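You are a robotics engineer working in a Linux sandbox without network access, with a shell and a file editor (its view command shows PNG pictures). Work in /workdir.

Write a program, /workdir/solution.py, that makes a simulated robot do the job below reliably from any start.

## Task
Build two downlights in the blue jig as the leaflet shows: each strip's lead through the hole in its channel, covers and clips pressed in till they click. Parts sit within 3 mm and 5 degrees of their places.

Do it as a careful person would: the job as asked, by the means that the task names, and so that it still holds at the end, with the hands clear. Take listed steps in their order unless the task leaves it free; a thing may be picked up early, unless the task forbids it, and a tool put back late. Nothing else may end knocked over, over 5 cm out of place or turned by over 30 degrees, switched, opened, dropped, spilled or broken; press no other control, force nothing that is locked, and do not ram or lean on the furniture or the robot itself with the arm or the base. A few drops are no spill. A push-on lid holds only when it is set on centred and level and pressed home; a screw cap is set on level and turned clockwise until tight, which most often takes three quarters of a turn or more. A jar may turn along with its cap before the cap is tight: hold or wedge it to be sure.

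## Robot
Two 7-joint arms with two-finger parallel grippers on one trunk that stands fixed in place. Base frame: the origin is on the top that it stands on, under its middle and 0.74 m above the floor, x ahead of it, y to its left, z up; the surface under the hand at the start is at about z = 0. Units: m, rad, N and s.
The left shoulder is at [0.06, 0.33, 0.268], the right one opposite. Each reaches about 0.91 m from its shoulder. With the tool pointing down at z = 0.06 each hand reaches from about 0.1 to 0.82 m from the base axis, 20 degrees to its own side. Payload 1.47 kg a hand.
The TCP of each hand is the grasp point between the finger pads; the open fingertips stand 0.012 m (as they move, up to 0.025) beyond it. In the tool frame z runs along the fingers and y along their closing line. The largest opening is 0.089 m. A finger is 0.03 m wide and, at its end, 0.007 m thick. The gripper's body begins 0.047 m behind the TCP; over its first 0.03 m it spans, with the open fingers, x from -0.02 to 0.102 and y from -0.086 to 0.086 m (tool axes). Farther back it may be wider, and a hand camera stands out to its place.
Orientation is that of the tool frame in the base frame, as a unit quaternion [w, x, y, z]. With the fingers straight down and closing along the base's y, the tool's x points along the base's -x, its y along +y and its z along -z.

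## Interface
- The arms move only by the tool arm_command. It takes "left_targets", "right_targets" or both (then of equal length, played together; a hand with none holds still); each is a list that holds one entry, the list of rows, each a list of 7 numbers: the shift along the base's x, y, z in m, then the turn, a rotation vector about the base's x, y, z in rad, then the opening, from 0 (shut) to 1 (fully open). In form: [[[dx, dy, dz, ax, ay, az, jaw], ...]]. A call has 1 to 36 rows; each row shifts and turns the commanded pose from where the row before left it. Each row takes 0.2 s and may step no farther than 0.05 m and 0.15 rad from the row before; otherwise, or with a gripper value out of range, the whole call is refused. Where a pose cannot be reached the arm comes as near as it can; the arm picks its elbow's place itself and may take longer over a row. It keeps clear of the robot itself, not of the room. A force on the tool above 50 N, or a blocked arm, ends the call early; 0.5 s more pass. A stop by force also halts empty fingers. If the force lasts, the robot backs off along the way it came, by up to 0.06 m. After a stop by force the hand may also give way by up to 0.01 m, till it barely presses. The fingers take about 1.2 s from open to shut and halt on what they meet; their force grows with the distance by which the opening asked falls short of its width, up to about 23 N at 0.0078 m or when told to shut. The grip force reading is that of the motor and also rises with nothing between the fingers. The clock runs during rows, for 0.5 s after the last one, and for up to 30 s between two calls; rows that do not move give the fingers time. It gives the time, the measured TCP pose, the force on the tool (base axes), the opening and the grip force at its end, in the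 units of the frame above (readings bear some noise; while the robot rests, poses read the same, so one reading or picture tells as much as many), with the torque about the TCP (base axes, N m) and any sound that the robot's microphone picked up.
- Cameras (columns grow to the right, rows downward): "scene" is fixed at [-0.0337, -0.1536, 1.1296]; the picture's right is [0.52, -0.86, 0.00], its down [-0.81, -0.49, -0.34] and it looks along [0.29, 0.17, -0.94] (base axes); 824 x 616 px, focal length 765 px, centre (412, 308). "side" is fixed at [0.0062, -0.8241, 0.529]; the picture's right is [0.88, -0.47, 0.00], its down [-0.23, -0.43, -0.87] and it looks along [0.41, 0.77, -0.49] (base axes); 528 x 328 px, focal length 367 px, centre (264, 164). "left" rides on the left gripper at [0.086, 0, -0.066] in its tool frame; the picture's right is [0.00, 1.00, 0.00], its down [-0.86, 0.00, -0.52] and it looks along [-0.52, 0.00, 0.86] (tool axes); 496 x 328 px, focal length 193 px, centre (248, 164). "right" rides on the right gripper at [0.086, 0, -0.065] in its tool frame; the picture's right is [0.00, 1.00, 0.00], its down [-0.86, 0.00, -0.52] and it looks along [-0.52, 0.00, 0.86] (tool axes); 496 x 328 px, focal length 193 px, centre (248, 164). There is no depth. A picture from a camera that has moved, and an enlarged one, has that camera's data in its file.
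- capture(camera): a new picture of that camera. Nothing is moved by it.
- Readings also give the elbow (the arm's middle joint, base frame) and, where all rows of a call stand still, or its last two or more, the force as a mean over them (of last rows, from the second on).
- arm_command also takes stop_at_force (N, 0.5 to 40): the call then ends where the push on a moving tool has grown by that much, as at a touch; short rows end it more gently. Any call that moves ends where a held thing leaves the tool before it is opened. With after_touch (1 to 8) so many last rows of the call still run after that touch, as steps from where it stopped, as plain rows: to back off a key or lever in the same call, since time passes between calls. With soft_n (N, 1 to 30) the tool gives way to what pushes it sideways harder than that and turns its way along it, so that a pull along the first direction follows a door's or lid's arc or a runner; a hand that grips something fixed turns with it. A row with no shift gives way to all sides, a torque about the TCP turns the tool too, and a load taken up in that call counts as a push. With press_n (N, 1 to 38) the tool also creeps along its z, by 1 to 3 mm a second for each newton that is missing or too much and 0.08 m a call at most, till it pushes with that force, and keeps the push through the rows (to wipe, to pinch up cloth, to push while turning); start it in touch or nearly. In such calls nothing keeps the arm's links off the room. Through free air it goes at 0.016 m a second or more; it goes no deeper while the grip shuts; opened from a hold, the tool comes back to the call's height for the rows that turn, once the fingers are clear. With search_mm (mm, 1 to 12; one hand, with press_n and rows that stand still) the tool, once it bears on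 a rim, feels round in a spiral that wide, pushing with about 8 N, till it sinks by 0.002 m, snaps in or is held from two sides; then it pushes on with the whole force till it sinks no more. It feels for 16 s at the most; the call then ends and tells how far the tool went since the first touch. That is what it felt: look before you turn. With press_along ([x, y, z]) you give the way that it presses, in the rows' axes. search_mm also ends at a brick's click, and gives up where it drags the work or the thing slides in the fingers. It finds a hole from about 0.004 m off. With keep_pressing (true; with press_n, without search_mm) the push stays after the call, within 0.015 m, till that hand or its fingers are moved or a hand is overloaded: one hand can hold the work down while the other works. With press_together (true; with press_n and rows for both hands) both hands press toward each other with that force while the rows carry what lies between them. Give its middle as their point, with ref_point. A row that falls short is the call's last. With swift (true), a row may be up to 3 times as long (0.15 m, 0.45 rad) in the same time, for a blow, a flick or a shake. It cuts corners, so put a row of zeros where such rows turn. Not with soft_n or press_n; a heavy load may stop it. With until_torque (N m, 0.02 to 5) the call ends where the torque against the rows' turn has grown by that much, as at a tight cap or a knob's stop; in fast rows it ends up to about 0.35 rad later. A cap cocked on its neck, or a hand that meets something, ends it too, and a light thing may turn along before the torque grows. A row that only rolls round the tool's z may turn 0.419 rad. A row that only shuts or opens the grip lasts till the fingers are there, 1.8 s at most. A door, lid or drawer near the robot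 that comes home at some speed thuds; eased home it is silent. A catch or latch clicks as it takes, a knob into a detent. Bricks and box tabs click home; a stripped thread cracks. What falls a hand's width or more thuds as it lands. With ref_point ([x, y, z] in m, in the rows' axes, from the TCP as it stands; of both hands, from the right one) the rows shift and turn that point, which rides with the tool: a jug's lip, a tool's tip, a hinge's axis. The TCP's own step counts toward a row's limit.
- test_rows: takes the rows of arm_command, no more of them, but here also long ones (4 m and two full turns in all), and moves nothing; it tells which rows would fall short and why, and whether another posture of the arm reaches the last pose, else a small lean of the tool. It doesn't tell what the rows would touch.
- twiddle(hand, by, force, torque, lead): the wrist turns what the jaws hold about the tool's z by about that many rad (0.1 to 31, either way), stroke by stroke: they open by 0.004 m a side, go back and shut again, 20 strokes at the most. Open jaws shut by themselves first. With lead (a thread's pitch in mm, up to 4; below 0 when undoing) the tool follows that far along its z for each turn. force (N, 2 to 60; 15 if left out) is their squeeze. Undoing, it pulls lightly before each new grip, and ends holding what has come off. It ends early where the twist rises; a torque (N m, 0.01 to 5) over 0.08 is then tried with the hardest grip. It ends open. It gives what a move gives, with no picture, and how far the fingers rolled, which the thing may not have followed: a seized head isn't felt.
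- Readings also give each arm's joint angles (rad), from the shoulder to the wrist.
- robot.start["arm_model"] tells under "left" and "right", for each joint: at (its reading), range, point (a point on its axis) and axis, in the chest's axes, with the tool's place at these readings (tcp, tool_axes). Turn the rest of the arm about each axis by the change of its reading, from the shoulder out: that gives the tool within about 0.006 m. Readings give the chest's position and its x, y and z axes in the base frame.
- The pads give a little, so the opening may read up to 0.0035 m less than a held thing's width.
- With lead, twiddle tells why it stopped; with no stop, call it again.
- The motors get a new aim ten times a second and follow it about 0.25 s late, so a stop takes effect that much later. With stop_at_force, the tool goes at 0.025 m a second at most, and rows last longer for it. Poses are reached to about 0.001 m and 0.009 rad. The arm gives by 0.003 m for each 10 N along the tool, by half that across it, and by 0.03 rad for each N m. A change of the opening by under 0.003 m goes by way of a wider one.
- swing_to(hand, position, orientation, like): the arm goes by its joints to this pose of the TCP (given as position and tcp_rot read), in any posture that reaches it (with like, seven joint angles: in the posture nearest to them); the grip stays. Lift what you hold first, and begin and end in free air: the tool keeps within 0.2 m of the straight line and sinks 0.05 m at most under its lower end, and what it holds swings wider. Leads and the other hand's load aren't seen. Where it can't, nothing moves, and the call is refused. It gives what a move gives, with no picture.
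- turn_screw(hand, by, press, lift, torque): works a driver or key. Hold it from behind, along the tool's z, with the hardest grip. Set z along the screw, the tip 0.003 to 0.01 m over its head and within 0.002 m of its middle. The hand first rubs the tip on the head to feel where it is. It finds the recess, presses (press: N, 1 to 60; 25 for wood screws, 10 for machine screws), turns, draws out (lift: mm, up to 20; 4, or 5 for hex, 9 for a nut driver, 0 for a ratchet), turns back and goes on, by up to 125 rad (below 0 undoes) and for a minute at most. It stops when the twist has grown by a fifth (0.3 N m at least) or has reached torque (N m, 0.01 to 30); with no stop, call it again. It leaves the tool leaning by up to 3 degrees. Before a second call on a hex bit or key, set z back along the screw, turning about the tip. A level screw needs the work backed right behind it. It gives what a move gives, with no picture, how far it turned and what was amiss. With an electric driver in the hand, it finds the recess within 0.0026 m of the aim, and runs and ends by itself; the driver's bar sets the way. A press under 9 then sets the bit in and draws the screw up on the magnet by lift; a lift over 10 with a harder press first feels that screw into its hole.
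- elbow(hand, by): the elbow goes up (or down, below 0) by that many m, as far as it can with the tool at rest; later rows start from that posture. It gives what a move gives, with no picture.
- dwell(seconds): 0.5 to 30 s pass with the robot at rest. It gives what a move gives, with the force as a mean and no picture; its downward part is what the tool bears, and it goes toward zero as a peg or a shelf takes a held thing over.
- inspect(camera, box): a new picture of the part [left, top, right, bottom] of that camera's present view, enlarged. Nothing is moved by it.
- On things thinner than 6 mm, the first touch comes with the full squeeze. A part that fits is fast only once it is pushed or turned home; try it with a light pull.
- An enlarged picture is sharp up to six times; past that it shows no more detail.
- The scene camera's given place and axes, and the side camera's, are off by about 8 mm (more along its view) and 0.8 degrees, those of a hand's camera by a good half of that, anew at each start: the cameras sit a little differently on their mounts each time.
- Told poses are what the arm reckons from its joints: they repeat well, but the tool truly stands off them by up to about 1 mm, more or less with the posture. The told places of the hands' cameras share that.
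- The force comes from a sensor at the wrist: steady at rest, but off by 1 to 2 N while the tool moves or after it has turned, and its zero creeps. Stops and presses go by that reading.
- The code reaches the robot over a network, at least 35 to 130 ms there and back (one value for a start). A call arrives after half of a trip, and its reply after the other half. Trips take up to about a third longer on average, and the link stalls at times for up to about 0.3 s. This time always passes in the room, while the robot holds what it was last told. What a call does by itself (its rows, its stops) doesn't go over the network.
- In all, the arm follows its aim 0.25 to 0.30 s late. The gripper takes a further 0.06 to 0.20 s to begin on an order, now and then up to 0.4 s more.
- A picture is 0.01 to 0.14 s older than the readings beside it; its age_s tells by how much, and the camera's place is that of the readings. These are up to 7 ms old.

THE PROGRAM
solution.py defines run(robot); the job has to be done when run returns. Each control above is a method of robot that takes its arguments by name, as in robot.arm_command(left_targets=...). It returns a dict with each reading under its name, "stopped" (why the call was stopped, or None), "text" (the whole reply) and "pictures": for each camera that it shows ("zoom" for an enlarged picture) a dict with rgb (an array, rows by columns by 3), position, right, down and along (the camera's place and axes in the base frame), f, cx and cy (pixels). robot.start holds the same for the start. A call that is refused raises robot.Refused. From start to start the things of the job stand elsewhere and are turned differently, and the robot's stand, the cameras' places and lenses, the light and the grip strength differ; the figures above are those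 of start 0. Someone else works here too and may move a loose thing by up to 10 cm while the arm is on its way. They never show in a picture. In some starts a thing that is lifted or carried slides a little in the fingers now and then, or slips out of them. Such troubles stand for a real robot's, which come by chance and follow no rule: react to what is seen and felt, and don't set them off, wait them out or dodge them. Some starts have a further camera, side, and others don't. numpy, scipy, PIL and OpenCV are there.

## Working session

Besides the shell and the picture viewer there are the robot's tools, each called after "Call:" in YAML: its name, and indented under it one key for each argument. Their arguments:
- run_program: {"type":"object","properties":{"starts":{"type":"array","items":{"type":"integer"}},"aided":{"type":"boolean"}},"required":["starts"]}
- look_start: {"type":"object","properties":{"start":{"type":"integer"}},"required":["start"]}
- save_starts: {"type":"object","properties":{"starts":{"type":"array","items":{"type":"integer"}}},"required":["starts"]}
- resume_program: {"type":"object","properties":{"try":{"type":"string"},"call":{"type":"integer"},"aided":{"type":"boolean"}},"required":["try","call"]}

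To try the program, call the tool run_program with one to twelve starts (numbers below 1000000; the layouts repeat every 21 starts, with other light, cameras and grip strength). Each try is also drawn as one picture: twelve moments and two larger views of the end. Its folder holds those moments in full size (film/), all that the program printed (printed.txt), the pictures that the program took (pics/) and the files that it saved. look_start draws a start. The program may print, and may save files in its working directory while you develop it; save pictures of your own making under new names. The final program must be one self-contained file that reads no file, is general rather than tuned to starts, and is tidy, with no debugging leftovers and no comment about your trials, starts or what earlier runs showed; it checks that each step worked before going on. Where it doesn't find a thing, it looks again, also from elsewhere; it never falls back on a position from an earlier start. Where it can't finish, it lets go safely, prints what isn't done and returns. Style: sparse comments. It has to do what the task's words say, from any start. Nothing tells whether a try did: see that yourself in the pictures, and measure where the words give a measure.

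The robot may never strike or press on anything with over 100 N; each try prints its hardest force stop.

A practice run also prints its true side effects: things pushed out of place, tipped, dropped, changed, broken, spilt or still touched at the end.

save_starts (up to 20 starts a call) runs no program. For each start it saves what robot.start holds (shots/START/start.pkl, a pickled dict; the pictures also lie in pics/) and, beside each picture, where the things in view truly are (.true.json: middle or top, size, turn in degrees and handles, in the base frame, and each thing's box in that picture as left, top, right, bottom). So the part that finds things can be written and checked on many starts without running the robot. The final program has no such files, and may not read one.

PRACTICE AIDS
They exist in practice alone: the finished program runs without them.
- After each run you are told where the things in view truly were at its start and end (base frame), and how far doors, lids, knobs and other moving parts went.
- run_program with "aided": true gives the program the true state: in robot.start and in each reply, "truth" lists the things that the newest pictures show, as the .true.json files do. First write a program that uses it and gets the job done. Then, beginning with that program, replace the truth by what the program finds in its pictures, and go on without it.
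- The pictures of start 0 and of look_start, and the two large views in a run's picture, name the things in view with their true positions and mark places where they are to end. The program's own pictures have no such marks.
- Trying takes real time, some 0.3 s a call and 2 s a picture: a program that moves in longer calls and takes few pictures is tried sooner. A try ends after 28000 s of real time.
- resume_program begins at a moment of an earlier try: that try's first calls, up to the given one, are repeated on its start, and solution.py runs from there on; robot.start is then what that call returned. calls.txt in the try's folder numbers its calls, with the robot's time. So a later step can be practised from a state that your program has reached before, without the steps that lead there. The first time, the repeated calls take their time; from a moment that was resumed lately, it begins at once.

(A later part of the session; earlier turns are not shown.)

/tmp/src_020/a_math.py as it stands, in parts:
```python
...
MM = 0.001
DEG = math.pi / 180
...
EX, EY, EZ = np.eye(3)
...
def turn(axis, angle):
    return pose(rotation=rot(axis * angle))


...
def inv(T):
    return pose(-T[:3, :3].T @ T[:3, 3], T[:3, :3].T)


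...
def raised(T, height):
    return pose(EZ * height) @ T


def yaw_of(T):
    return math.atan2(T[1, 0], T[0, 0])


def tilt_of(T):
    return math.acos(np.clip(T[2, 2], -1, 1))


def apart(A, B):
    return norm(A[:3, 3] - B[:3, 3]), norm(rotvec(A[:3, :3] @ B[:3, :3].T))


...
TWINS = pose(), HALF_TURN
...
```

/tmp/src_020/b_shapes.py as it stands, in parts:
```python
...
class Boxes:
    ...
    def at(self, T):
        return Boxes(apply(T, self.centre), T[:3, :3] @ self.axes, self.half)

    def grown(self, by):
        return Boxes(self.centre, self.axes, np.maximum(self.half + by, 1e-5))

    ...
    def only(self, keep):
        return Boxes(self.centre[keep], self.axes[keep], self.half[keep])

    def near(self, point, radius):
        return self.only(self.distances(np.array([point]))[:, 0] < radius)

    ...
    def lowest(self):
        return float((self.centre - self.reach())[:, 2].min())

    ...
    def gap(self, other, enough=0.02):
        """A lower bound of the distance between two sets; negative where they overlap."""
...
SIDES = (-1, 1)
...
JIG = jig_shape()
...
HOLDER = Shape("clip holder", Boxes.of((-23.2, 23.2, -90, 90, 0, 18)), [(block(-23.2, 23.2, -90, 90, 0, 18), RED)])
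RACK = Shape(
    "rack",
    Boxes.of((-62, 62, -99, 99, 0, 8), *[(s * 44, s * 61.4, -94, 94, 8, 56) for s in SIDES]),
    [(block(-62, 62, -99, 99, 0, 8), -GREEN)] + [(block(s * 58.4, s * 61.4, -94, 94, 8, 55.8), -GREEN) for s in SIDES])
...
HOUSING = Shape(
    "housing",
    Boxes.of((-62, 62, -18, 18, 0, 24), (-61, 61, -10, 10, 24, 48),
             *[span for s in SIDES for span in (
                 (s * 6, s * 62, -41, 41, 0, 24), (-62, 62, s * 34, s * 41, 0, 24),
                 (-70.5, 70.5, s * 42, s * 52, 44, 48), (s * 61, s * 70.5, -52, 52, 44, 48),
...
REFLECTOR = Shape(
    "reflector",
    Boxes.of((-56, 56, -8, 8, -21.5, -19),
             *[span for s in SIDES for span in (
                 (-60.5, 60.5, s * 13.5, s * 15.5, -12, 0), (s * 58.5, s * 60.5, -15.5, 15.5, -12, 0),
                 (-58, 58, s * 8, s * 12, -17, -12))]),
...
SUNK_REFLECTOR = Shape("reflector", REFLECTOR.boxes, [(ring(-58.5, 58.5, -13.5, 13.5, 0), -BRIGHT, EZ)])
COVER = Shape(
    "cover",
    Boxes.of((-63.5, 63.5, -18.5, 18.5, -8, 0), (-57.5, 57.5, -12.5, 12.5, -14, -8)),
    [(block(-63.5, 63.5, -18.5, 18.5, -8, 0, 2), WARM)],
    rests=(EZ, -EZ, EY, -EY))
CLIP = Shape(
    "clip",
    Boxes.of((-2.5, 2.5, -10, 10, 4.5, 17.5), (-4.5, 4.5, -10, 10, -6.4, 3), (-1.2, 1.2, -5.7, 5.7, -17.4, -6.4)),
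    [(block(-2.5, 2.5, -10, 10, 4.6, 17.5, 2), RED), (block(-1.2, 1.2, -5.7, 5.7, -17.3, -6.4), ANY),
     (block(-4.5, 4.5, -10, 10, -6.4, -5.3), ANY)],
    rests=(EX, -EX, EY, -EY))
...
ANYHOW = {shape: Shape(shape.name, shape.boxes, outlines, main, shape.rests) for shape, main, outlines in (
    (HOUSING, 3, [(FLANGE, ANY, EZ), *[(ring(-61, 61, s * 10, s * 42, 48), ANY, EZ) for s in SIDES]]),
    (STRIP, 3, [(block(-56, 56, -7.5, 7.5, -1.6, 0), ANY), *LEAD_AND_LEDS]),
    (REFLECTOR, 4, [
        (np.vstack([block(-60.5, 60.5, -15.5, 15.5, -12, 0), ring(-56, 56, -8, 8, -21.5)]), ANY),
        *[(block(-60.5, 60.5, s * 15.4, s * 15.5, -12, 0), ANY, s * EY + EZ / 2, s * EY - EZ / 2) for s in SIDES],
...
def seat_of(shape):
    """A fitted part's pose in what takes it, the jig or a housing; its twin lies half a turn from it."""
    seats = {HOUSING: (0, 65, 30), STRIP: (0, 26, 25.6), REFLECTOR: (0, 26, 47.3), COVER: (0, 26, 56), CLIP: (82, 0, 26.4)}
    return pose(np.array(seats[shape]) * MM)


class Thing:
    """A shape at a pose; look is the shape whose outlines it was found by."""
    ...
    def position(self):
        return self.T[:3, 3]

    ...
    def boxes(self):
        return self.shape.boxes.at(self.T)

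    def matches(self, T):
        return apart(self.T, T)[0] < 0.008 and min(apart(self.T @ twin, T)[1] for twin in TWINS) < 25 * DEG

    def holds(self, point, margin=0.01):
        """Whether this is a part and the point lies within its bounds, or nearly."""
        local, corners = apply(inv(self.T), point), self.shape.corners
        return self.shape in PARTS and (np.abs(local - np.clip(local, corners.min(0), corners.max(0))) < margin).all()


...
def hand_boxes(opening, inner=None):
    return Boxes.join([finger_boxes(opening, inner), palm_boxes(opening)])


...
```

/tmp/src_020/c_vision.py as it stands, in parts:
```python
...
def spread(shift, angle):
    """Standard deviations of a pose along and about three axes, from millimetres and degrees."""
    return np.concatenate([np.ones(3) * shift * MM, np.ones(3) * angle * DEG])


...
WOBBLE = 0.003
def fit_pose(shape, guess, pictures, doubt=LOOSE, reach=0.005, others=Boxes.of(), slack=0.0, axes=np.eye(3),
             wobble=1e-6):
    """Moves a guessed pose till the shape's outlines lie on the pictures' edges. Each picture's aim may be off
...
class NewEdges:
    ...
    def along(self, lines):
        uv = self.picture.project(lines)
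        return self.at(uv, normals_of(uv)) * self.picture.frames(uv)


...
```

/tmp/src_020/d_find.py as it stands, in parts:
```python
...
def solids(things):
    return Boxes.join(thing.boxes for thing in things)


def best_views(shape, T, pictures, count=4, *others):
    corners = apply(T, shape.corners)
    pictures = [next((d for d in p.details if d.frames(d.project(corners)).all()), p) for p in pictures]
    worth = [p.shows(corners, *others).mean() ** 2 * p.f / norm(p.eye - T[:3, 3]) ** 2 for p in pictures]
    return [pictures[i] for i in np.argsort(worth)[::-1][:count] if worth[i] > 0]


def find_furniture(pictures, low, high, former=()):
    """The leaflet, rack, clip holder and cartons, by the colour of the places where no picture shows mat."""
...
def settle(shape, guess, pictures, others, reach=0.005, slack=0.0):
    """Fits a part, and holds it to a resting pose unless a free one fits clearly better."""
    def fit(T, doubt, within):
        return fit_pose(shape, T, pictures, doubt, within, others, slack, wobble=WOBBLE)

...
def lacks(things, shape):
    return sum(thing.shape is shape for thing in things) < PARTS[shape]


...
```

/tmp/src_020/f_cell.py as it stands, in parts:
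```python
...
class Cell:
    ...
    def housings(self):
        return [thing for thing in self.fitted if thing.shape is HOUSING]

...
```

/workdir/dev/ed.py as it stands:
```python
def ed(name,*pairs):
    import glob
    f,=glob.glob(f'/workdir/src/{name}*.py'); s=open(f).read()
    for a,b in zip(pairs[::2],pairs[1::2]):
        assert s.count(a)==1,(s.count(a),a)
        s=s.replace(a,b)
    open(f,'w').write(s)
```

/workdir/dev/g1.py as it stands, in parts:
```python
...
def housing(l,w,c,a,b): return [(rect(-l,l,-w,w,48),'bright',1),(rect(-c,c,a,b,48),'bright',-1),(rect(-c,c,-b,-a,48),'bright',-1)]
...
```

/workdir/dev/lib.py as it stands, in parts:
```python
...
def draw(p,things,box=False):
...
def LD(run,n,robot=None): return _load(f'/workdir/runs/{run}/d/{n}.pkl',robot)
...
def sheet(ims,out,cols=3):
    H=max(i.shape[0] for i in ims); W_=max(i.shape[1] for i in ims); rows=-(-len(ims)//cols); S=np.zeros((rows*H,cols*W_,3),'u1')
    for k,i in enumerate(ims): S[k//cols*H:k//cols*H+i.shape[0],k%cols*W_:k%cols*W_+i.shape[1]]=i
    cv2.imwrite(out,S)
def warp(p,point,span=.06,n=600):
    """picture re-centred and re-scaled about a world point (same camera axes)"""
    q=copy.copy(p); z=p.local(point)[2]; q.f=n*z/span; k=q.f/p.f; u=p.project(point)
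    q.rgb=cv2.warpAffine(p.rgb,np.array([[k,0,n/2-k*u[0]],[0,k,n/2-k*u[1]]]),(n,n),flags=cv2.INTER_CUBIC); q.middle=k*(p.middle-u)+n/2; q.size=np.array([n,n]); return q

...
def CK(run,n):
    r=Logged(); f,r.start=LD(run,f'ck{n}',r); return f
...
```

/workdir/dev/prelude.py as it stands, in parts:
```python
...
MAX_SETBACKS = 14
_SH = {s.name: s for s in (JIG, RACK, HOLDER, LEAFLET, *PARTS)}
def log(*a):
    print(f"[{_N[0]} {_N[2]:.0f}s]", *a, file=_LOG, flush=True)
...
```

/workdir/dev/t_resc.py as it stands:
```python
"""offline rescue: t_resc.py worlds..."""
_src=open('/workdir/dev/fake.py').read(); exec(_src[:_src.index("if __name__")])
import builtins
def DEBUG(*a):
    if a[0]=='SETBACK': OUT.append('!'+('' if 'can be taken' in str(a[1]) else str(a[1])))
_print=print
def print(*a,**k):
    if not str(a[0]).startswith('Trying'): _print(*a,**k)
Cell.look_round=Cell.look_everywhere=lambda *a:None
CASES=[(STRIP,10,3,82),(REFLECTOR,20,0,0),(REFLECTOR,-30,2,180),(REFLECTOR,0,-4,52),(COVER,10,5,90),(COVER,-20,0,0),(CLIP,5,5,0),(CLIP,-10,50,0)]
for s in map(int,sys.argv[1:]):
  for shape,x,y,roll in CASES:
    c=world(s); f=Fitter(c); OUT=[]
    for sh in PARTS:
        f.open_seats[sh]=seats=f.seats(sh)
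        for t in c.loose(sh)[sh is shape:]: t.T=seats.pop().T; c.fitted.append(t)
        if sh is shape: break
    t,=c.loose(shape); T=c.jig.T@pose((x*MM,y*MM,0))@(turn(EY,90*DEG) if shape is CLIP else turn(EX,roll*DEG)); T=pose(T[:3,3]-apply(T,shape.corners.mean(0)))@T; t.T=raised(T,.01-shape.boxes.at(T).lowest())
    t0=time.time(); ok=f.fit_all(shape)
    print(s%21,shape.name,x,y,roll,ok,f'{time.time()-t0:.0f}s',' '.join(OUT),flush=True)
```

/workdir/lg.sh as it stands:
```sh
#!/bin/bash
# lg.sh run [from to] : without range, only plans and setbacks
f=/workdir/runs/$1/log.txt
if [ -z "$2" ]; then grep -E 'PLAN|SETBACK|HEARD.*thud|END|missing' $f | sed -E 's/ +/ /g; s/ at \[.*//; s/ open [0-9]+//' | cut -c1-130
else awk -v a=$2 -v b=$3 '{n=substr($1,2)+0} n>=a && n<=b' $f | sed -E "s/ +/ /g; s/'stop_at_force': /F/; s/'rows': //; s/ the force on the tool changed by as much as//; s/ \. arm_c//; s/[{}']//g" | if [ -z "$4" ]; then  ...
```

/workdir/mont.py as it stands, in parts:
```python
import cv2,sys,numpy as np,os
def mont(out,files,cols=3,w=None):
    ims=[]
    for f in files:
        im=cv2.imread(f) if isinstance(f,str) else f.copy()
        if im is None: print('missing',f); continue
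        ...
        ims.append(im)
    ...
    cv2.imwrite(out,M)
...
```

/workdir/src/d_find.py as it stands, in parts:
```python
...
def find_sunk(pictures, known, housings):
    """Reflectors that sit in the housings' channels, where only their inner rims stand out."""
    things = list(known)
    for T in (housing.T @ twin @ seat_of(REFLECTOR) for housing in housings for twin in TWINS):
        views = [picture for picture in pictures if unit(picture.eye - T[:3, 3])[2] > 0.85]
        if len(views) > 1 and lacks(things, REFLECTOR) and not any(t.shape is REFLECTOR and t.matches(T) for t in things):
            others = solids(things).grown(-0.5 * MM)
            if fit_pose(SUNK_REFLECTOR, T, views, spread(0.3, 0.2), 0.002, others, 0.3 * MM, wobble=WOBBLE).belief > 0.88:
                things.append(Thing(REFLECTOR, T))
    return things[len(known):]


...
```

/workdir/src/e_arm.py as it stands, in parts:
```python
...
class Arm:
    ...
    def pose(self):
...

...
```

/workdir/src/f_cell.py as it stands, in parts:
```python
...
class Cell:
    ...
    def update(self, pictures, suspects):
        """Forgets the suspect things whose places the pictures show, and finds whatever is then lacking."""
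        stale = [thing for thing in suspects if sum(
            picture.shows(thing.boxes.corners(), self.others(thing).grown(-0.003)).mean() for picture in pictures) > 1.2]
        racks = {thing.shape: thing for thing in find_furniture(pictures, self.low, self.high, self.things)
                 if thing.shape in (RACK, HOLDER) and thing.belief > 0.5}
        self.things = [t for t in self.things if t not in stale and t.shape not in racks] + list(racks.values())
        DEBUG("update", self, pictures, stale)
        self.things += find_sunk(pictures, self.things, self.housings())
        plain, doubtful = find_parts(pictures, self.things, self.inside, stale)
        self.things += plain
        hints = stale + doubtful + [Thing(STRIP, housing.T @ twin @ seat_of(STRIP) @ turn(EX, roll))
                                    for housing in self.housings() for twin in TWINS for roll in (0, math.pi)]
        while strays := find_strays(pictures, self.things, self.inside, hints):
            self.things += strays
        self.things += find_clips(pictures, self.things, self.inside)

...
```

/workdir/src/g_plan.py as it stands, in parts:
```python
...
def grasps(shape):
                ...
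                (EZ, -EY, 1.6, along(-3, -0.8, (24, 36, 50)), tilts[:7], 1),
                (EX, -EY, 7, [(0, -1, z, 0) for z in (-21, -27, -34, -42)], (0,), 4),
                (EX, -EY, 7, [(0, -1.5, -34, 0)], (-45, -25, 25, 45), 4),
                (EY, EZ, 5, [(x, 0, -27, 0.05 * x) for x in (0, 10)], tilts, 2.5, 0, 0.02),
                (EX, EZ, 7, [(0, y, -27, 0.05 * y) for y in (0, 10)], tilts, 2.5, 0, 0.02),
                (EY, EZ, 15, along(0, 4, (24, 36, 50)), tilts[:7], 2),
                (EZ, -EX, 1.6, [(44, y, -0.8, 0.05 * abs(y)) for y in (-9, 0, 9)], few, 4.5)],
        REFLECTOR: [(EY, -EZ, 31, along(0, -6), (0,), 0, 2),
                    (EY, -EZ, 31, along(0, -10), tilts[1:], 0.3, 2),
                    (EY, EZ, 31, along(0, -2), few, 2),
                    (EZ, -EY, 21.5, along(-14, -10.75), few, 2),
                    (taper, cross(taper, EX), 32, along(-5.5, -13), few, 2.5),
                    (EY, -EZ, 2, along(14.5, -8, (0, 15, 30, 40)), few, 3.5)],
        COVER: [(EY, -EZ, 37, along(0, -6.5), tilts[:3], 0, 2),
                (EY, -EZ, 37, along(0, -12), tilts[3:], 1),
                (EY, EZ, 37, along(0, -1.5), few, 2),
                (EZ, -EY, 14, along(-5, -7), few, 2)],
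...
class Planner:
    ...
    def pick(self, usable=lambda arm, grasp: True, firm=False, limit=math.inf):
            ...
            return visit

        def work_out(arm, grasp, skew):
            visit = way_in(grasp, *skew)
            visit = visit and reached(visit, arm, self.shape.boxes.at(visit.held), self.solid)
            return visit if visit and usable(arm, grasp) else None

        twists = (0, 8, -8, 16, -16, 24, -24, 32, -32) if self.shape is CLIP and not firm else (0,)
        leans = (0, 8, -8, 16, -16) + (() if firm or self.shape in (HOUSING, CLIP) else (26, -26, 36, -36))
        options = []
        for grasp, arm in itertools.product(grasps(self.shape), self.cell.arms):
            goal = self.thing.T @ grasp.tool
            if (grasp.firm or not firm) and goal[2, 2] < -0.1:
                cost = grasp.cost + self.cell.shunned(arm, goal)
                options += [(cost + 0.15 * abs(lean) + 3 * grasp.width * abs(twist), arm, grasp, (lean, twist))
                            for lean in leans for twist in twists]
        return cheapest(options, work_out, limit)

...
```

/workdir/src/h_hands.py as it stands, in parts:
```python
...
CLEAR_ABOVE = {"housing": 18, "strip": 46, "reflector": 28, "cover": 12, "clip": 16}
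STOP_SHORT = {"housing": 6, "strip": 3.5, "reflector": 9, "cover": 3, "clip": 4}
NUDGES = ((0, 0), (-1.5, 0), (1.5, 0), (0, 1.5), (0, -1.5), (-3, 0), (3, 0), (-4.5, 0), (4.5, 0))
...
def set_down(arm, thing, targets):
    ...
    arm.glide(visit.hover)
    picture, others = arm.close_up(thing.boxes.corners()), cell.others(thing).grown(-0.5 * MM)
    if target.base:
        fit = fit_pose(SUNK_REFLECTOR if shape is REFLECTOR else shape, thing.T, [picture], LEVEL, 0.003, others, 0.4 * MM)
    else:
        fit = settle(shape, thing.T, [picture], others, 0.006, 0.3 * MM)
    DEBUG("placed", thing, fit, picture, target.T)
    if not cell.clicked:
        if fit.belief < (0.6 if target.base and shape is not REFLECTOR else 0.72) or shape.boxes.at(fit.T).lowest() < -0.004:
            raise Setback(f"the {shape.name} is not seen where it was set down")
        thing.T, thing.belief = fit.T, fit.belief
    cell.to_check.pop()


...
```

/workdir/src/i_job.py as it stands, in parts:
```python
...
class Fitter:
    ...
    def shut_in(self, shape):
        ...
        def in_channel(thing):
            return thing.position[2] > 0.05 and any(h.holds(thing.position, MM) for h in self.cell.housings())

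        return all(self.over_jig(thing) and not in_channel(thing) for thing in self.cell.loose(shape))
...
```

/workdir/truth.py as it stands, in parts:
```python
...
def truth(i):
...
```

```bash
cd /workdir && cat > /tmp/t.py <<'EOF'
exec(open('/workdir/dev/lib.py').read())
import re
def cases():
    for run in ('020_start89','020_start97','020_start92','020_start96'):
        ns=[int(m[1]) for l in open(f'/workdir/runs/{run}/log.txt') for m in [re.search(r'update #(\d+)',l)] if m][1:]
        if run[-2:]=='89': ns=[n for n in ns if n>100][:9]
        for n in ns[:9 if run[-2:]=='89' else 5]: yield run,n
for run,n in cases():
    d=LD(run,n); H=[t for t in d['things'] if t.shape is HOUSING and t.position[2]>.02]; out=[]
    for T in (h.T@k@seat_of(REFLECTOR) for h in H for k in TWINS):
        if any(t.shape is REFLECTOR and t.matches(T) for t in d['things']): continue
        others=solids(d['things']).near(T[:3,3],.2).grown(-MM)
        views=best_views(REFLECTOR,T,d['pictures'],4,others)
        if not views: continue
        for look in (SUNK_REFLECTOR,ANYHOW[REFLECTOR]):
            fits=[settle(look,T@pose(EZ*.006)@turn(ax,s*a*DEG),views,others,0.003,0.3*MM) for ax,a in ((EX,22),(EY,6)) for s in SIDES]
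            f=max(fits,key=lambda f:f.belief); L=inv(T)@f.T
            out.append(f"{f.belief:.2f}(z{L[2,3]/MM:.0f} t{tilt_of(L)/DEG:.0f})"+(' |' if look is not SUNK_REFLECTOR else ''))
    print(run[-2:],n,len(d['pictures']),*out)
EOF
timeout 550 python3 /tmp/t.py
```

```text
89 104 3 0.99(z7 t19) 0.91(z4 t19) |
89 105 10 0.90(z8 t17) 0.66(z6 t10) |
89 106 8 0.77(z7 t25) 0.78(z4 t30) |
89 107 10 0.99(z8 t15) 0.76(z5 t20) |
89 108 8 0.95(z7 t18) 0.82(z6 t22) |
89 109 10 0.96(z7 t16) 0.85(z6 t24) |
89 110 8 0.96(z7 t19) 0.84(z6 t21) |
89 111 3 1.00(z7 t19) 0.69(z3 t4) |
89 112 10 0.95(z8 t16) 0.86(z6 t24) |
97 5 3
97 41 3 0.67(z6 t2) 0.62(z2 t9) | 0.68(z7 t18) 0.64(z2 t3) | 0.63(z4 t7) 0.59(z6 t19) | 0.73(z10 t6) 0.75(z1 t9) |
97 44 3 0.80(z-1 t1) 0.85(z4 t24) | 0.65(z1 t4) 0.64(z7 t24) | 0.97(z-2 t2) 0.66(z4 t22) | 0.54(z-3 t8) 0.72(z5 t21) |
97 82 3
97 110 3
92 26 3 1.00(z1 t4) 0.87(z3 t9) | 1.00(z10 t3) 0.81(z8 t8) | 1.00(z11 t3) 0.85(z22 t26) | 1.00(z3 t3) 0.79(z7 t22) |
92 46 3 0.75(z6 t8) 0.56(z5 t6) | 0.69(z6 t15) 0.68(z3 t15) | 0.68(z-2 t6) 0.55(z5 t18) | 0.53(z9 t17) 0.65(z5 t24) |
92 47 10 0.85(z7 t27) 0.67(z4 t22) | 0.68(z4 t4) 0.54(z8 t7) | 0.72(z7 t28) 0.58(z1 t6) | 0.55(z6 t22) 0.63(z5 t22) |
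92 48 3 0.68(z4 t3) 0.49(z9 t6) | 0.11(z5 t7) 0.08(z6 t22) | 0.50(z1 t7) 0.47(z7 t23) |
92 49 8 0.68(z11 t34) 0.53(z6 t6) | 0.70(z6 t6) 0.57(z5 t6) | 0.68(z4 t10) 0.61(z12 t4) | 0.57(z5 t1) 0.45(z8 t6) |
96 13 3
96 17 3
96 60 3
96 90 3 0.00(z5 t22) 0.09(z3 t14) |
96 93 3 0.00(z6 t22) 0.00(z6 t22) |
```

```bash
cd /workdir && cat > /tmp/e.py <<'EOF'
import sys; sys.path.insert(0,'/workdir/dev')
from ed import ed
ed('d_',
'''    """Reflectors that sit in the housings' channels, where only their inner rims stand out."""''',
'''    """Reflectors that sit in the housings' channels, level or cocked, where only their inner rims stand out."""''',
'''        if len(views) > 1 and lacks(things, REFLECTOR) and not any(t.shape is REFLECTOR and t.matches(T) for t in things):
            others = solids(things).grown(-0.5 * MM)
            if fit_pose(SUNK_REFLECTOR, T, views, spread(0.3, 0.2), 0.002, others, 0.3 * MM, wobble=WOBBLE).belief > 0.88:
                things.append(Thing(REFLECTOR, T))
''','''        filled = any(thing.shape is REFLECTOR and thing.holds(T[:3, 3]) for thing in things)
        if len(views) < 2 or filled or not lacks(things, REFLECTOR):
            continue
        others = solids(things).grown(-0.5 * MM)
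        level = fit_pose(SUNK_REFLECTOR, T, views, spread(0.3, 0.2), 0.002, others, 0.3 * MM, wobble=WOBBLE)
        cocked = [settle(SUNK_REFLECTOR, raised(T, 0.006) @ turn(EX, s * 22 * DEG), views, others, 0.003, 0.3 * MM)
                  for s in SIDES]
        fits = [level] + [fit for fit in cocked if tilt_of(fit.T) > 12 * DEG]
        things += [Thing(REFLECTOR, fit.T, fit.belief, SUNK_REFLECTOR) for fit in fits if fit.belief > 0.88][:1]
''')
ed('g_','(EY, -EZ, 31, along(0, -10), tilts[1:], 0.3, 2)','(EY, -EZ, 31, along(0, -8), tilts[1:], 0.3, 2)',
'''        leans = (0, 8, -8, 16, -16) + (() if firm or self.shape in (HOUSING, CLIP) else (26, -26, 36, -36))
''','''        most = 8 if firm and self.shape in (REFLECTOR, COVER) else 16 if firm or self.shape in (HOUSING, CLIP) else 36
        leans = [lean for lean in (0, 8, -8, 16, -16, 26, -26, 36, -36) if abs(lean) <= most]
''')
ed('h_','STOP_SHORT = {"housing": 6,','STOP_SHORT = {"housing": 3,',
'''        if fit.belief < (0.6 if target.base and shape is not REFLECTOR else 0.72) or shape.boxes.at(fit.T).lowest() < -0.004:
''','''        enough = 0.72 if not target.base else 0.86 if shape is REFLECTOR else 0.6
        if fit.belief < enough or shape.boxes.at(fit.T).lowest() < -0.004:
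''')
ed('i_','''            return thing.position[2] > 0.05 and any(h.holds(thing.position, MM) for h in self.cell.housings())
''','''            x, y, z = thing.position
            return z > 0.05 and any(housing.holds([x, y, 0.05], MM) for housing in self.cell.housings())
''')
EOF
python3 /tmp/e.py; sed -i 's/_SH = {s.name: s for s in (JIG, RACK, HOLDER, LEAFLET, \*PARTS)}/_SH = {s.name: s for s in (JIG, RACK, HOLDER, LEAFLET, *PARTS)}/' dev/prelude.py; ./lg.sh 020_start87 | grep -v "strip\|reflector\|cover" | cut -c1-120; ./lg.sh 020_start84 | grep "clip" | cut -c1-120;  ./lg.sh 020_start85 | grep -B3 -A4 "no way" | cut -c1-120
```

```text
[121 107s] bench [ -40. -436.] [732. 776.] [array([ 2.2, 2.1, -6.4]), array([-0.4, 1.4, 12.1])] missing []
[121 107s] PLAN clip [178.1 253.3 4.5] yaw 114.9 tilt 90.0 left cost 2.2 width 20 tooltilt 22
[167 204s] PLAN clip [375.9 313.1 7.6] yaw -89.5 tilt 77.6 right cost 4.9 width 20 tooltilt 34
[179 231s] SETBACK the fingers did not shut on the clip
[213 255s] PLAN clip [377.4 313.9 4.5] yaw -138.2 tilt 90.0 left cost 3.8 width 20 tooltilt 10
[227 303s] SETBACK the clip has turned in the fingers
[259 345s] PLAN clip [436.7 188.4 4.5] yaw -74.9 tilt 90.0 left cost 1.9 width 20 tooltilt 48
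[268 368s] SETBACK the fingers did not get to the clip
[295 388s] PLAN clip [437.3 188.1 4.5] yaw 98.6 tilt 90.0 left cost 5.5 width 35 tooltilt 0
[317 426s] PLAN housing [283.7 604. -0. ] yaw 76.0 tilt 0.0 left cost 0.0 width 20 tooltilt 0
[342 463s] PLAN housing [276.2 402.3 0. ] yaw 176.6 tilt 0.0 left cost 0.2 width 20 tooltilt 0
[656 894s] PLAN clip [140.4 45.4 4.5] yaw -97.0 tilt 90.0 left cost 0.4 width 20 tooltilt 69
[685 947s] PLAN clip [ 391.7 -217.8 4.5] yaw 112.9 tilt 90.0 right cost 0.5 width 20 tooltilt 48
[711 996s] PLAN clip [ 98.4 187.4 4.5] yaw 163.7 tilt 90.0 right cost 1.9 width 20 tooltilt 48
[719 1039s] SETBACK the fingers did not get to the clip
[754 1083s] PLAN clip [ 98.6 186.8 4.5] yaw -14.9 tilt 90.0 left cost 2.5 width 20 tooltilt 35
[776 1149s] PLAN clip [299.7 -56.5 4.5] yaw -177.9 tilt 90.0 right cost 0.3 width 20 tooltilt 62
[804 1198s] SETBACK no clip can be taken
[837 1226s] SETBACK no clip can be taken
[872 1258s] SETBACK no clip can be taken
[901 1280s] PLAN housing [330. 235.5 29.5] yaw -0.2 tilt 0.1 left cost 0.0 width 37 tooltilt 0
[961 1340s] PLAN clip [334.8 221.9 14.6] yaw -39.0 tilt 90.0 left cost 2.8 width 20 tooltilt 8
[983 1385s] PLAN housing [490.6 404.4 55.7] yaw 15.3 tilt 0.0 left cost 0.0 width 37 tooltilt 0
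[1041 1438s] PLAN clip [340.7 -57.7 4.5] yaw -118.0 tilt 90.0 right cost 1.8 width 20 tooltilt 10
[1083 1538s] END real 2159 cpu 247
[179 242s] PLAN clip [371.4 13.1 10.4] yaw -172.5 tilt 62.5 right cost 2.5 width 20 tooltilt 26
[232 331s] PLAN clip [381.4 54.9 12.6] yaw -167.4 tilt 130.1 right cost 1.9 width 20 tooltilt 40
[611 878s] PLAN clip [ 359. -227.1 4.5] yaw 137.4 tilt 90.0 right cost 0.3 width 20 tooltilt 48
[634 929s] PLAN clip [ 360.6 -327.5 4.5] yaw -88.8 tilt 90.0 right cost 0.5 width 20 tooltilt 62
[657 964s] PLAN clip [276.2 -86.6 4.5] yaw 45.3 tilt 90.0 left cost 1.1 width 20 tooltilt 0
[684 1015s] SETBACK the clip is not seen where it was set down
[717 1046s] PLAN clip [ 279.5 -108.1 4.5] yaw 146.2 tilt 90.0 right cost 0.5 width 20 tooltilt 69
[733 1077s] SETBACK the clip slipped out of its grip
[762 1100s] PLAN clip [160.1 -48.5 4.5] yaw 46.2 tilt 90.0 left cost 1.2 width 20 tooltilt 0
[787 1152s] PLAN clip [ 278.7 -127.1 4.5] yaw -147.9 tilt 90.0 right cost 0.5 width 20 tooltilt 69
[815 1201s] PLAN clip [221.2 -43.4 4.5] yaw -108.1 tilt 90.0 left cost 2.2 width 20 tooltilt 22
[858 1302s] PLAN clip [110.7 -14.3 4.5] yaw 168.0 tilt 90.0 left cost 6.1 width 35 tooltilt 25
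[871 1348s] SETBACK the clip slipped out of its grip
[903 1374s] PLAN clip [110.5 -12.5 4.5] yaw 71.2 tilt 90.0 right cost 7.8 width 35 tooltilt 25
[925 1436s] PLAN clip [ 318.6 -188.5 4.5] yaw -131.9 tilt 90.0 right cost 1.8 width 20 tooltilt 10
[934 1481s] SETBACK the clip slipped out of its grip
[967 1509s] PLAN clip [ 317.8 -191.7 4.5] yaw -46.9 tilt 90.0 right cost 1.9 width 20 tooltilt 10
[453 572s] SETBACK no reflector can be taken
[486 594s] SETBACK no reflector can be taken
[520 620s] SETBACK no reflector can be taken
[549 640s] SETBACK no way to shift a housing
[583 665s] PLAN housing [330.7 235.7 30. ] yaw 179.9 tilt 0.1 left cost 0.0 width 22 tooltilt 0
[643 725s] PLAN reflector [335. 168.8 31.6] yaw 0.1 tilt 0.0 left cost 10.0 width 2 tooltilt 16
[666 764s] PLAN housing [486. 383.5 55.8] yaw -163.5 tilt 0.1 left cost 0.0 width 22 tooltilt 0
[720 818s] PLAN reflector [299.9 503.6 21.5] yaw 44.7 tilt 0.0 left cost 0.0 width 31 tooltilt 0
```

```bash
cd /workdir && cat > /tmp/e.py <<'EOF'
import sys; sys.path.insert(0,'/workdir/dev')
from ed import ed
ed('b_','''    """A shape at a pose; look is the shape whose outlines it was found by."""
''','''    """A shape at a pose; look is the shape whose outlines it was found by, and seat is where it is fitted."""
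    seat = None
''')
ed('i_','''        cell.clicked = False
        cell.fitted.append(thing)
''','''        cell.clicked, thing.seat = False, seat
        cell.fitted.append(thing)
''',
'''        parts = {thing: inv(housing.T) @ thing.T for thing in cell.fitted if housing.holds(thing.position)}
''','''        parts = {housing: pose()} | {thing: thing.seat.seat for thing in cell.fitted if thing.seat.base is housing}
''')
EOF
python3 /tmp/e.py; sed -i 's/t.T=seats.pop().T; c.fitted.append(t)/t.seat=seats.pop(); t.T=t.seat.T; c.fitted.append(t)/' dev/t_resc.py dev/fake.py; python3 --version; for r in "174 179" "218 227" "264 268" "715 719"; do ./lg.sh 020_start87 $r | grep -v "swing\|update"; done; for r in "724 733" "865 871" "929 934"; do ./lg.sh 020_start84 $r | grep -v "update\|take"; done
```

```text
Python 3.13.15
[174 221s] take #16 clip bel 0.99 sup 0.98 d=[0.6 0.5 0. ] r=[ 0. -0. -0.1] [376.5 313.6 7.6] yaw -89.6 tilt 77.6
[175 226s] r F8, 21 [ 4.6 -0. -90.5] jaw 49.0 [370.6 309.3 57.9] w 48.8
[176 226s] take #17 clip bel 0.98 sup 0.95 d=[-0.1 -0.1 0. ] r=[ 0. -0. 0.2] [376.4 313.5 7.6] yaw -89.3 tilt 77.6
[177 229s] r F3.5, 8 [ 2.1 -0.5 -23. ] jaw 49.0 [372.9 308.6 34.1] w 48.8 
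[178 230s] r 1 [0. 0. 0.] jaw 0.0 [372.9 308.8 34.4] w 30.8 
[179 231s] r 1 [0. 0. 0.] jaw 49.0 [372.9 308.8 34.3] w 49.1 
[179 231s] SETBACK the fingers did not shut on the clip
[218 289s] l F8, 21 [ -0.9 -1.6 -94.9] jaw 32.0 [384.1 324.4 48.8] w 32.0
[219 289s] take #20 clip bel 0.72 sup 0.64 d=[ 0.1 -0.2 0. ] r=[-0. 0. 0.4] [376.3 311.9 4.5] yaw -137.9 tilt 90.0
[220 291s] l F3.5, 7 [ -1.3 0.4 -20. ] jaw 32.0 [382.6 325.3 28.1] w 32.0 
[221 293s] l 1 [0. 0. 0.] jaw 0.0 [382.7 325.4 28. ] w 20.0 
[222 294s] l F10, 5 [ 0.1 -0.6 20.8] jaw 0.0 [382.6 325.3 48.9] w 20.0 
[223 296s] l 7 [ 1.3 1.5 94.9] jaw 0.0 [383.9 326.3 144.9] w 20.0
[224 296s] load #21 clip bel 0.93 sup 0.92 tool d=[ 1.9 -0.2 -5.9] r=[ -0.1 -20.7 0.1] 
[227 303s] load #22 clip bel 0.91 sup 0.85 tool d=[-0.1 0.3 -0. ] r=[-0. 0. 0.] 
[227 303s] SETBACK the clip has turned in the fingers
[264 362s] l 1 [0. 0. 0.] jaw 32.0 [444.1 170.7 145. ] w 31.7 
[265 362s] take #24 clip bel 0.97 sup 0.90 d=[-0.2 -0.1 -0. ] r=[0. 0. 0.] [436.5 188.3 4.5] yaw -76.0 tilt 90.0
[266 367s] l F8, 22 [ 0.1 -0.8 -95.3] jaw 32.0 [444. 170.1 49. ] w 31.7
[267 367s] take #25 clip bel 0.98 sup 0.94 d=[ 0.1 -0.2 -0. ] r=[-0. -0. 0.1] [436.6 188.1 4.5] yaw -70.4 tilt 90.0
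[268 368s] l F3.5, 7 [ 0.3 -0.4 -19. ] jaw 32.0 [444.1 169.8 45.7] w 31.7 STOP row 4 ( 
[268 368s] SETBACK the fingers did not get to the clip
[717 1036s] r 1 [0. 0. 0.] jaw 37.0 [ 2.7 206.1 107.2] w 37.3 
[718 1036s] take #161 clip bel 1.00 sup 0.99 d=[ 0.7 -0.4 -0. ] r=[0. 0. 0.] [ 99.2 187. 4.5] yaw 0.3 tilt 90.0
[719 1039s] r F8, 20 [ 65.3 -12.8 -59.3] jaw 37.0 [ 38.2 198.8 74.4] w 37.3
[719 1039s] SETBACK the fingers did not get to the clip
[725 1067s] r F8, 22 [ -0.2 0.8 -95.2] jaw 34.0 [ 295.2 -123.5 44.3] w 34.0
[727 1069s] r F3.5, 7 [ -0.1 0.2 -19.1] jaw 34.0 [ 295.5 -123.5 25.2] w 34.0 
[728 1070s] r 1 [0. 0. 0.] jaw 0.0 [ 295.5 -123.5 25.2] w 20.0 
[729 1072s] r F10, 5 [-0.4 0.2 20. ] jaw 0.0 [ 294.5 -123.6 45.2] w 20.0 
[730 1074s] r 7 [ 0.3 0.2 95. ] jaw 0.0 [ 295. -123.6 140.3] w 20.0
[731 1074s] load #171 clip bel 0.81 sup 0.85 tool d=[ 0.1 -0. 0.1] r=[-0. -0. 0.] 
[732 1075s] . swing r [ 295.2 -123.3 190.6] w 20.0
[733 1077s] . swing r [328.3 -88.2 164.2] w 0.0 STOP ght han the held thing left the tool; the commanded
[733 1077s] HEARD [heard: thud] thud
[733 1077s] SETBACK the clip slipped out of its grip
[865 1338s] l 1 [0. 0. 0.] jaw 52.0 [145.5 -47.9 134.8] F [ 0.6 0. -1. ] w 51.9 
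[867 1343s] l F8, 21 [-28.8 27.7 -84.9] jaw 52.0 [117.3 -18.9 49.4] w 51.9
[869 1346s] l F3.5, 8 [ -6.9 5.2 -19.2] jaw 52.0 [109.9 -13.6 30.1] w 51.9 
[870 1347s] l 1 [0. 0. 0.] jaw 0.0 [110.7 -14.8 31.9] F [0.7 0.2 4.3] w 35.1 
[871 1348s] l F10, 4 [ 5.7 -4.8 16.4] jaw 0.0 [112.5 -17.4 37.3] F [0.8 0.1 9.6] w 0.0 STOP row 2 ( 
[871 1348s] SETBACK the clip slipped out of its grip
[930 1476s] r F8, 22 [ -0.4 -0.5 -95.3] jaw 34.0 [ 318.3 -198.8 47.9] w 33.6
[932 1478s] r F3.5, 7 [ -0.4 -0.5 -19.1] jaw 34.0 [ 317.6 -199.1 28.9] w 33.6 
[933 1479s] r 1 [0. 0. 0.] jaw 0.0 [ 317.8 -199.2 28.9] w 20.0 
[934 1481s] r F10, 4 [ 0.1 -0.1 19.9] jaw 0.0 [ 317.6 -199.6 49. ] w 0.0 
[934 1481s] SETBACK the clip slipped out of its grip
```

```bash
cd /workdir && for s in 86 96; do grep -B7 "did not get to the clip" runs/020_start$s/log.txt | grep -v "swing\|dwell" | sed -E "s/ +/ /g; s/'stop_at_force': /F/; s/'rows': //; s/ the force on the tool changed by as much as//; s/ \. arm_c//; s/[{}']//g" | cut -c1-170 | tail -4; done; cat > /tmp/t.py <<'EOF'
exec(open('/workdir/dev/lib.py').read())
def gaps(run,n,ck,side,pos,w):
    d=LD(run,n); f=CK(run,ck); arm=f.cell.arms[side]; T=d['picture'].told@inv(arm.mount); T[:3,3]=np.array(pos)*MM
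    H=hand_boxes(w*MM).at(T)
    for t in d['things']+[Thing(d['shape'],d['T'])]:
        g=[round(H.only([i]).gap(t.boxes,.012)/MM,1) for i in range(len(H.half))]
        if min(g)<12: print(t.shape.name,g)
    return d,T
d,T=gaps('020_start87',25,167,0,(444.1,169.8,45.7),31.7); print(T.round(2))
ims=[draw(d['picture'],[Thing(CLIP,d['T'])]),draw(LD('020_start87',24)['picture'],[])]
u=LD('020_start87',26); ims+=[draw(warp(u['pictures'][0],d['T'][:3,3],.22,400),[t for t in d['things'] if t.shape in (JIG,HOLDER)],True)]
sheet(ims,'/workdir/v/s.png')
EOF
python3 /tmp/t.py
```

```text
[681 936s] r F8, 21 [ 0.2 -0.2 -94.9] jaw 34.0 [164.3 49.8 51.1] F [ 0.1 -0.2 -0.1] w 34.4 q=1.08,0.34,-0.01,2.20,0.55,1.08,-2.61
[682 936s] take #166 clip bel 0.98 sup 0.95 n 237 d=[-0.1 -0.1 -0. ] r=[ 0. -0. 0.] [166.1 49.9 4.5] yaw 10.7 tilt 90.0
[683 938s] r F3.5, 7 [ 0.1 -0.2 -20.1] jaw 34.0 [163.8 50.2 39. ] F [-0.2 -0.1 -0.1] w 34.4 STOP row 6 ( 
[683 938s] SETBACK the fingers did not get to the clip
 ~~~~^^^^^^^^^^^^^^^^^^
 File "solution.py", line 1953, in fail
 raise Setback(f"the fingers why the thing.shape.name")
<run_path>.Setback: the fingers did not get to the clip
jig [7.9, 12.0, 12.0, 12.0, 12.0, 12.0, 12.0, 12.0, 12.0, 12.0, 12.0, 12.0, 12.0, 12.0]
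clip [10.3, 12.0, 10.3, 12.0, 12.0, 12.0, 12.0, 12.0, 12.0, 12.0, 12.0, 12.0, 12.0, 12.0]
[[-0.28  0.91 -0.31  0.44]
 [ 0.61  0.42  0.68  0.17]
 [ 0.74 -0.   -0.67  0.05]
 [ 0.    0.    0.    1.  ]]
```

View /workdir/v/s.png

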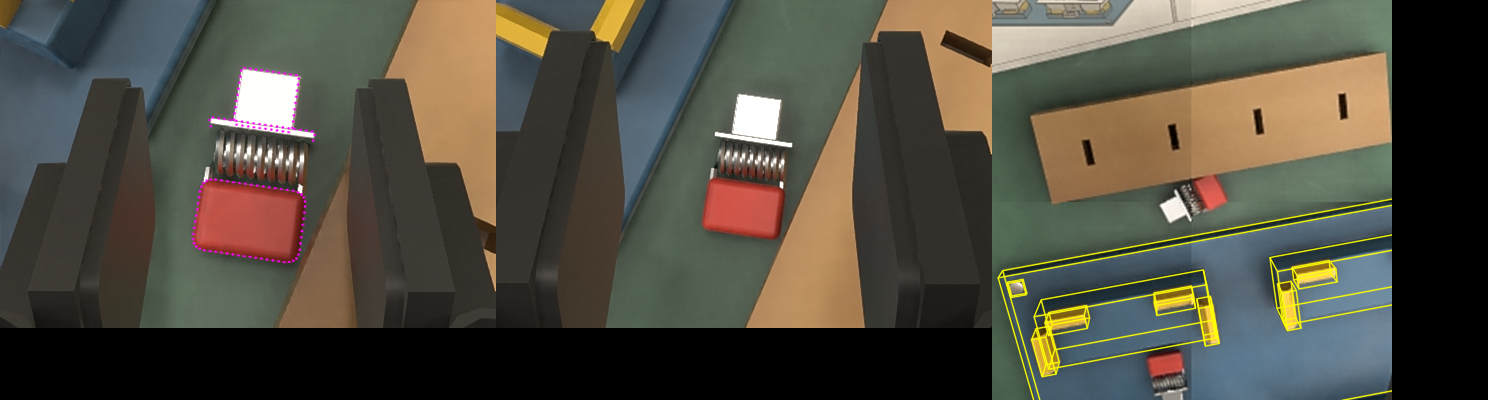

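```bash
cd /workdir && cat > dev/t_furn.py <<'EOF'
exec(open('/workdir/dev/lib.py').read())
for f in sorted(glob.glob(f'/workdir/runs/{sys.argv[1]}*/d/1.pkl')):
    run=f.split('/')[-3]; d=LD(run,1); jig=d['things'][1]
    things=find_furniture(d['pictures'],d['low'],d['high']) if len(sys.argv)>2 else d['things'][2:]
    print(run[:3],run[9:],*[f"{t.shape.name[:6]} {((t.position-jig.position)[:2]/MM).round().astype(int)} {yaw_of(t.T)/DEG:.0f}"+(f" {t.belief:.2f}" if t.belief!=1 else '') for t in things if t.shape.name!='carton'],sum(t.shape.name=='carton' for t in things))
EOF
python3 dev/t_furn.py '0[12][07]' | sed -E 's/ +/ /g'
```

```text
017 63 leafle [196 -52] 0 rack [158 308] -1 0.78 clip h [145 0] 0 0.94 2
017 65 clip h [147 -1] -0 0.38 leafle [207 -92] 1 rack [160 285] 0 0.77 2
017 67 rack [161 286] 0 0.44 leafle [205 -83] 0 clip h [146 1] 0 0.71 2
017 68 leafle [213 -60] 0 rack [156 278] 7 0.60 clip h [145 0] 0 0.91 2
017 69 leafle [214 -60] 0 rack [183 289] -3 0.64 clip h [145 0] -0 0.99 2
017 70 leafle [214 -61] 0 rack [163 345] 1 0.75 clip h [153 60] 1 0.88 2
017 72 rack [161 274] -2 0.48 leafle [215 -60] 0 clip h [145 0] -0 0.91 2
017 74 leafle [217 -61] 0 rack [160 284] -0 0.73 clip h [145 0] -0 0.82 2
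017 78 leafle [213 -80] 0 rack [171 297] 4 0.72 clip h [145 1] 0 0.93 2
017 79 leafle [215 -60] 0 rack [191 292] -0 0.66 clip h [145 0] -0 0.96 2
017 80 leafle [212 -91] 2 rack [160 284] -0 0.75 clip h [145 0] 0 1.00 2
020 100 rack [192 291] -0 0.37 leafle [212 -60] 0 clip h [145 0] -0 0.67 2
020 84 leafle [201 -50] -1 rack [158 308] -1 0.74 clip h [145 0] -0 0.95 2
020 85 leafle [214 -59] 0 rack [159 274] -3 0.66 clip h [145 0] -0 1.00 2
020 86 leafle [205 -91] 1 rack [160 285] -0 0.79 clip h [145 0] -0 0.99 2
020 87 leafle [203 -90] 3 rack [164 294] -5 0.72 clip h [145 0] -0 0.94 2
020 89 leafle [214 -60] 0 rack [157 278] 7 0.74 clip h [145 0] -0 0.92 2
020 91 leafle [213 -60] 0 rack [163 344] 1 0.74 clip h [153 59] 1 0.90 2
020 92 leafle [216 -60] 0 rack [151 306] -3 0.71 clip h [147 40] -2 0.96 2
020 93 leafle [215 -59] 0 rack [161 275] -2 0.58 clip h [145 0] 0 0.99 2
020 94 leafle [220 -63] 0 rack [175 279] 4 0.76 clip h [145 0] 0 1.00 2
020 96 leafle [213 -60] 0 rack [152 316] 2 0.73 clip h [172 -3] 1 0.92 2
020 97 leafle [214 -60] 0 rack [160 286] 0 0.56 clip h [145 1] -0 0.93 2
```

```bash
cd /workdir && cat > /tmp/t.py <<'EOF'
exec(open('/workdir/dev/lib.py').read())
for r in sorted(glob.glob('/workdir/runs/020*')):
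    run=r.split('/')[-1]; last={}; out=[]
    for n in sorted(int(f.split('ck')[-1][:-4]) for f in glob.glob(r+'/d/ck*.pkl')):
        c=CK(run,n).cell
        for t in c.things:
            if t.shape in (RACK,HOLDER):
                if t.shape in last and (apart(last[t.shape],t.T)[0]>.0025 or apart(last[t.shape],t.T)[1]>2*DEG): out.append(f"{n}:{t.shape.name[:4]}{((t.position-c.jig.position)[:2]/MM).round().astype(int)}{t.belief:.2f}")
                last[t.shape]=t.T
    print(run[9:],*out[:12])
EOF
python3 /tmp/t.py | sed -E 's/ +/ /g'
```

```text
100 236:clip[141 1]0.70 276:clip[145 1]0.87
84
85
86
87 227:clip[305 513]0.95 317:clip[145 0]0.80
89
91
92
93
94
96
97
```

```bash
cd /workdir && cat > /tmp/e.py <<'EOF'
import sys; sys.path.insert(0,'/workdir/dev')
from ed import ed
ed('f_','''        racks = {thing.shape: thing for thing in find_furniture(pictures, self.low, self.high, self.things)
                 if thing.shape in (RACK, HOLDER) and thing.belief > 0.5}
        self.things = [t for t in self.things if t not in stale and t.shape not in racks] + list(racks.values())
''','''        for new, old in itertools.product(find_furniture(pictures, self.low, self.high, self.things), self.things):
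            moved = apart(new.T, old.T)[0]
            if new.shape is old.shape in (RACK, HOLDER) and moved < 0.15 and new.belief > (
                    0.5 if moved > 0.008 else old.belief):
                old.T, old.belief = new.T, new.belief
        self.things = [thing for thing in self.things if thing not in stale]
''')
EOF
python3 /tmp/e.py; cat > dev/gaps.py <<'EOF'
"""gaps.py RUNGLOB: model gaps at every 'did not get to' """
exec(open('/workdir/dev/lib.py').read())
import re
ims=[]
for r in sorted(glob.glob(f'/workdir/runs/{sys.argv[1]}*')):
    run=r.split('/')[-1]; L=open(r+'/log.txt').read().splitlines()
    for i,l in enumerate(L):
        if 'SETBACK the fingers did not get' in l and (len(sys.argv)<3 or sys.argv[2] in l):
            n=next(int(m[1]) for k in L[i::-1] for m in [re.search(r'take #(\d+)',k)] if m); d=LD(run,n)
            m=re.search(r'arm_c (\w) .*\} \[(.*?)\] F.* w (\S+)(.*)',L[i-1]); ck=min(int(f.split('ck')[-1][:-4]) for f in glob.glob(r+'/d/ck*.pkl'))
            arm=CK(run,ck).cell.arms[m[1]=='r']; T=d['picture'].told@inv(arm.mount); T[:3,3]=np.array(m[2].split(),float)*MM
            H=hand_boxes(float(m[3])*MM).at(T); out=[]
            for t in d['things']+[Thing(d['shape'],d['T'])]:
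                g=[round(H.only([k]).gap(t.boxes,.012)/MM,1) for k in range(len(H.half))]
                if min(g)<8: out.append(f"{t.shape.name}:{min(g)}@{np.argmin(g)}")
            print(run,l.split(']')[0],d['shape'].name,'#%d'%n,'STOP' in m[4],'z',T[:3,2].round(2),*out); ims.append(draw(d['picture'],[Thing(d['shape'],d['T'])]))
if ims: sheet(ims[:6],'/workdir/v/s.png')
EOF
python3 dev/gaps.py 020 clip
```

```text
020_start86 [683 938s clip #166 True z [-0.57 -0.09 -0.82] clip:6.5@0
020_start87 [268 368s clip #25 True z [-0.31  0.68 -0.67] jig:7.9@0
020_start87 [719 1039s clip #161 False z [ 0.73 -0.13 -0.67]
020_start96 [1132 1577s clip #212 True z [ 0.01 -0.   -1.  ] leaflet:4.5@5
```

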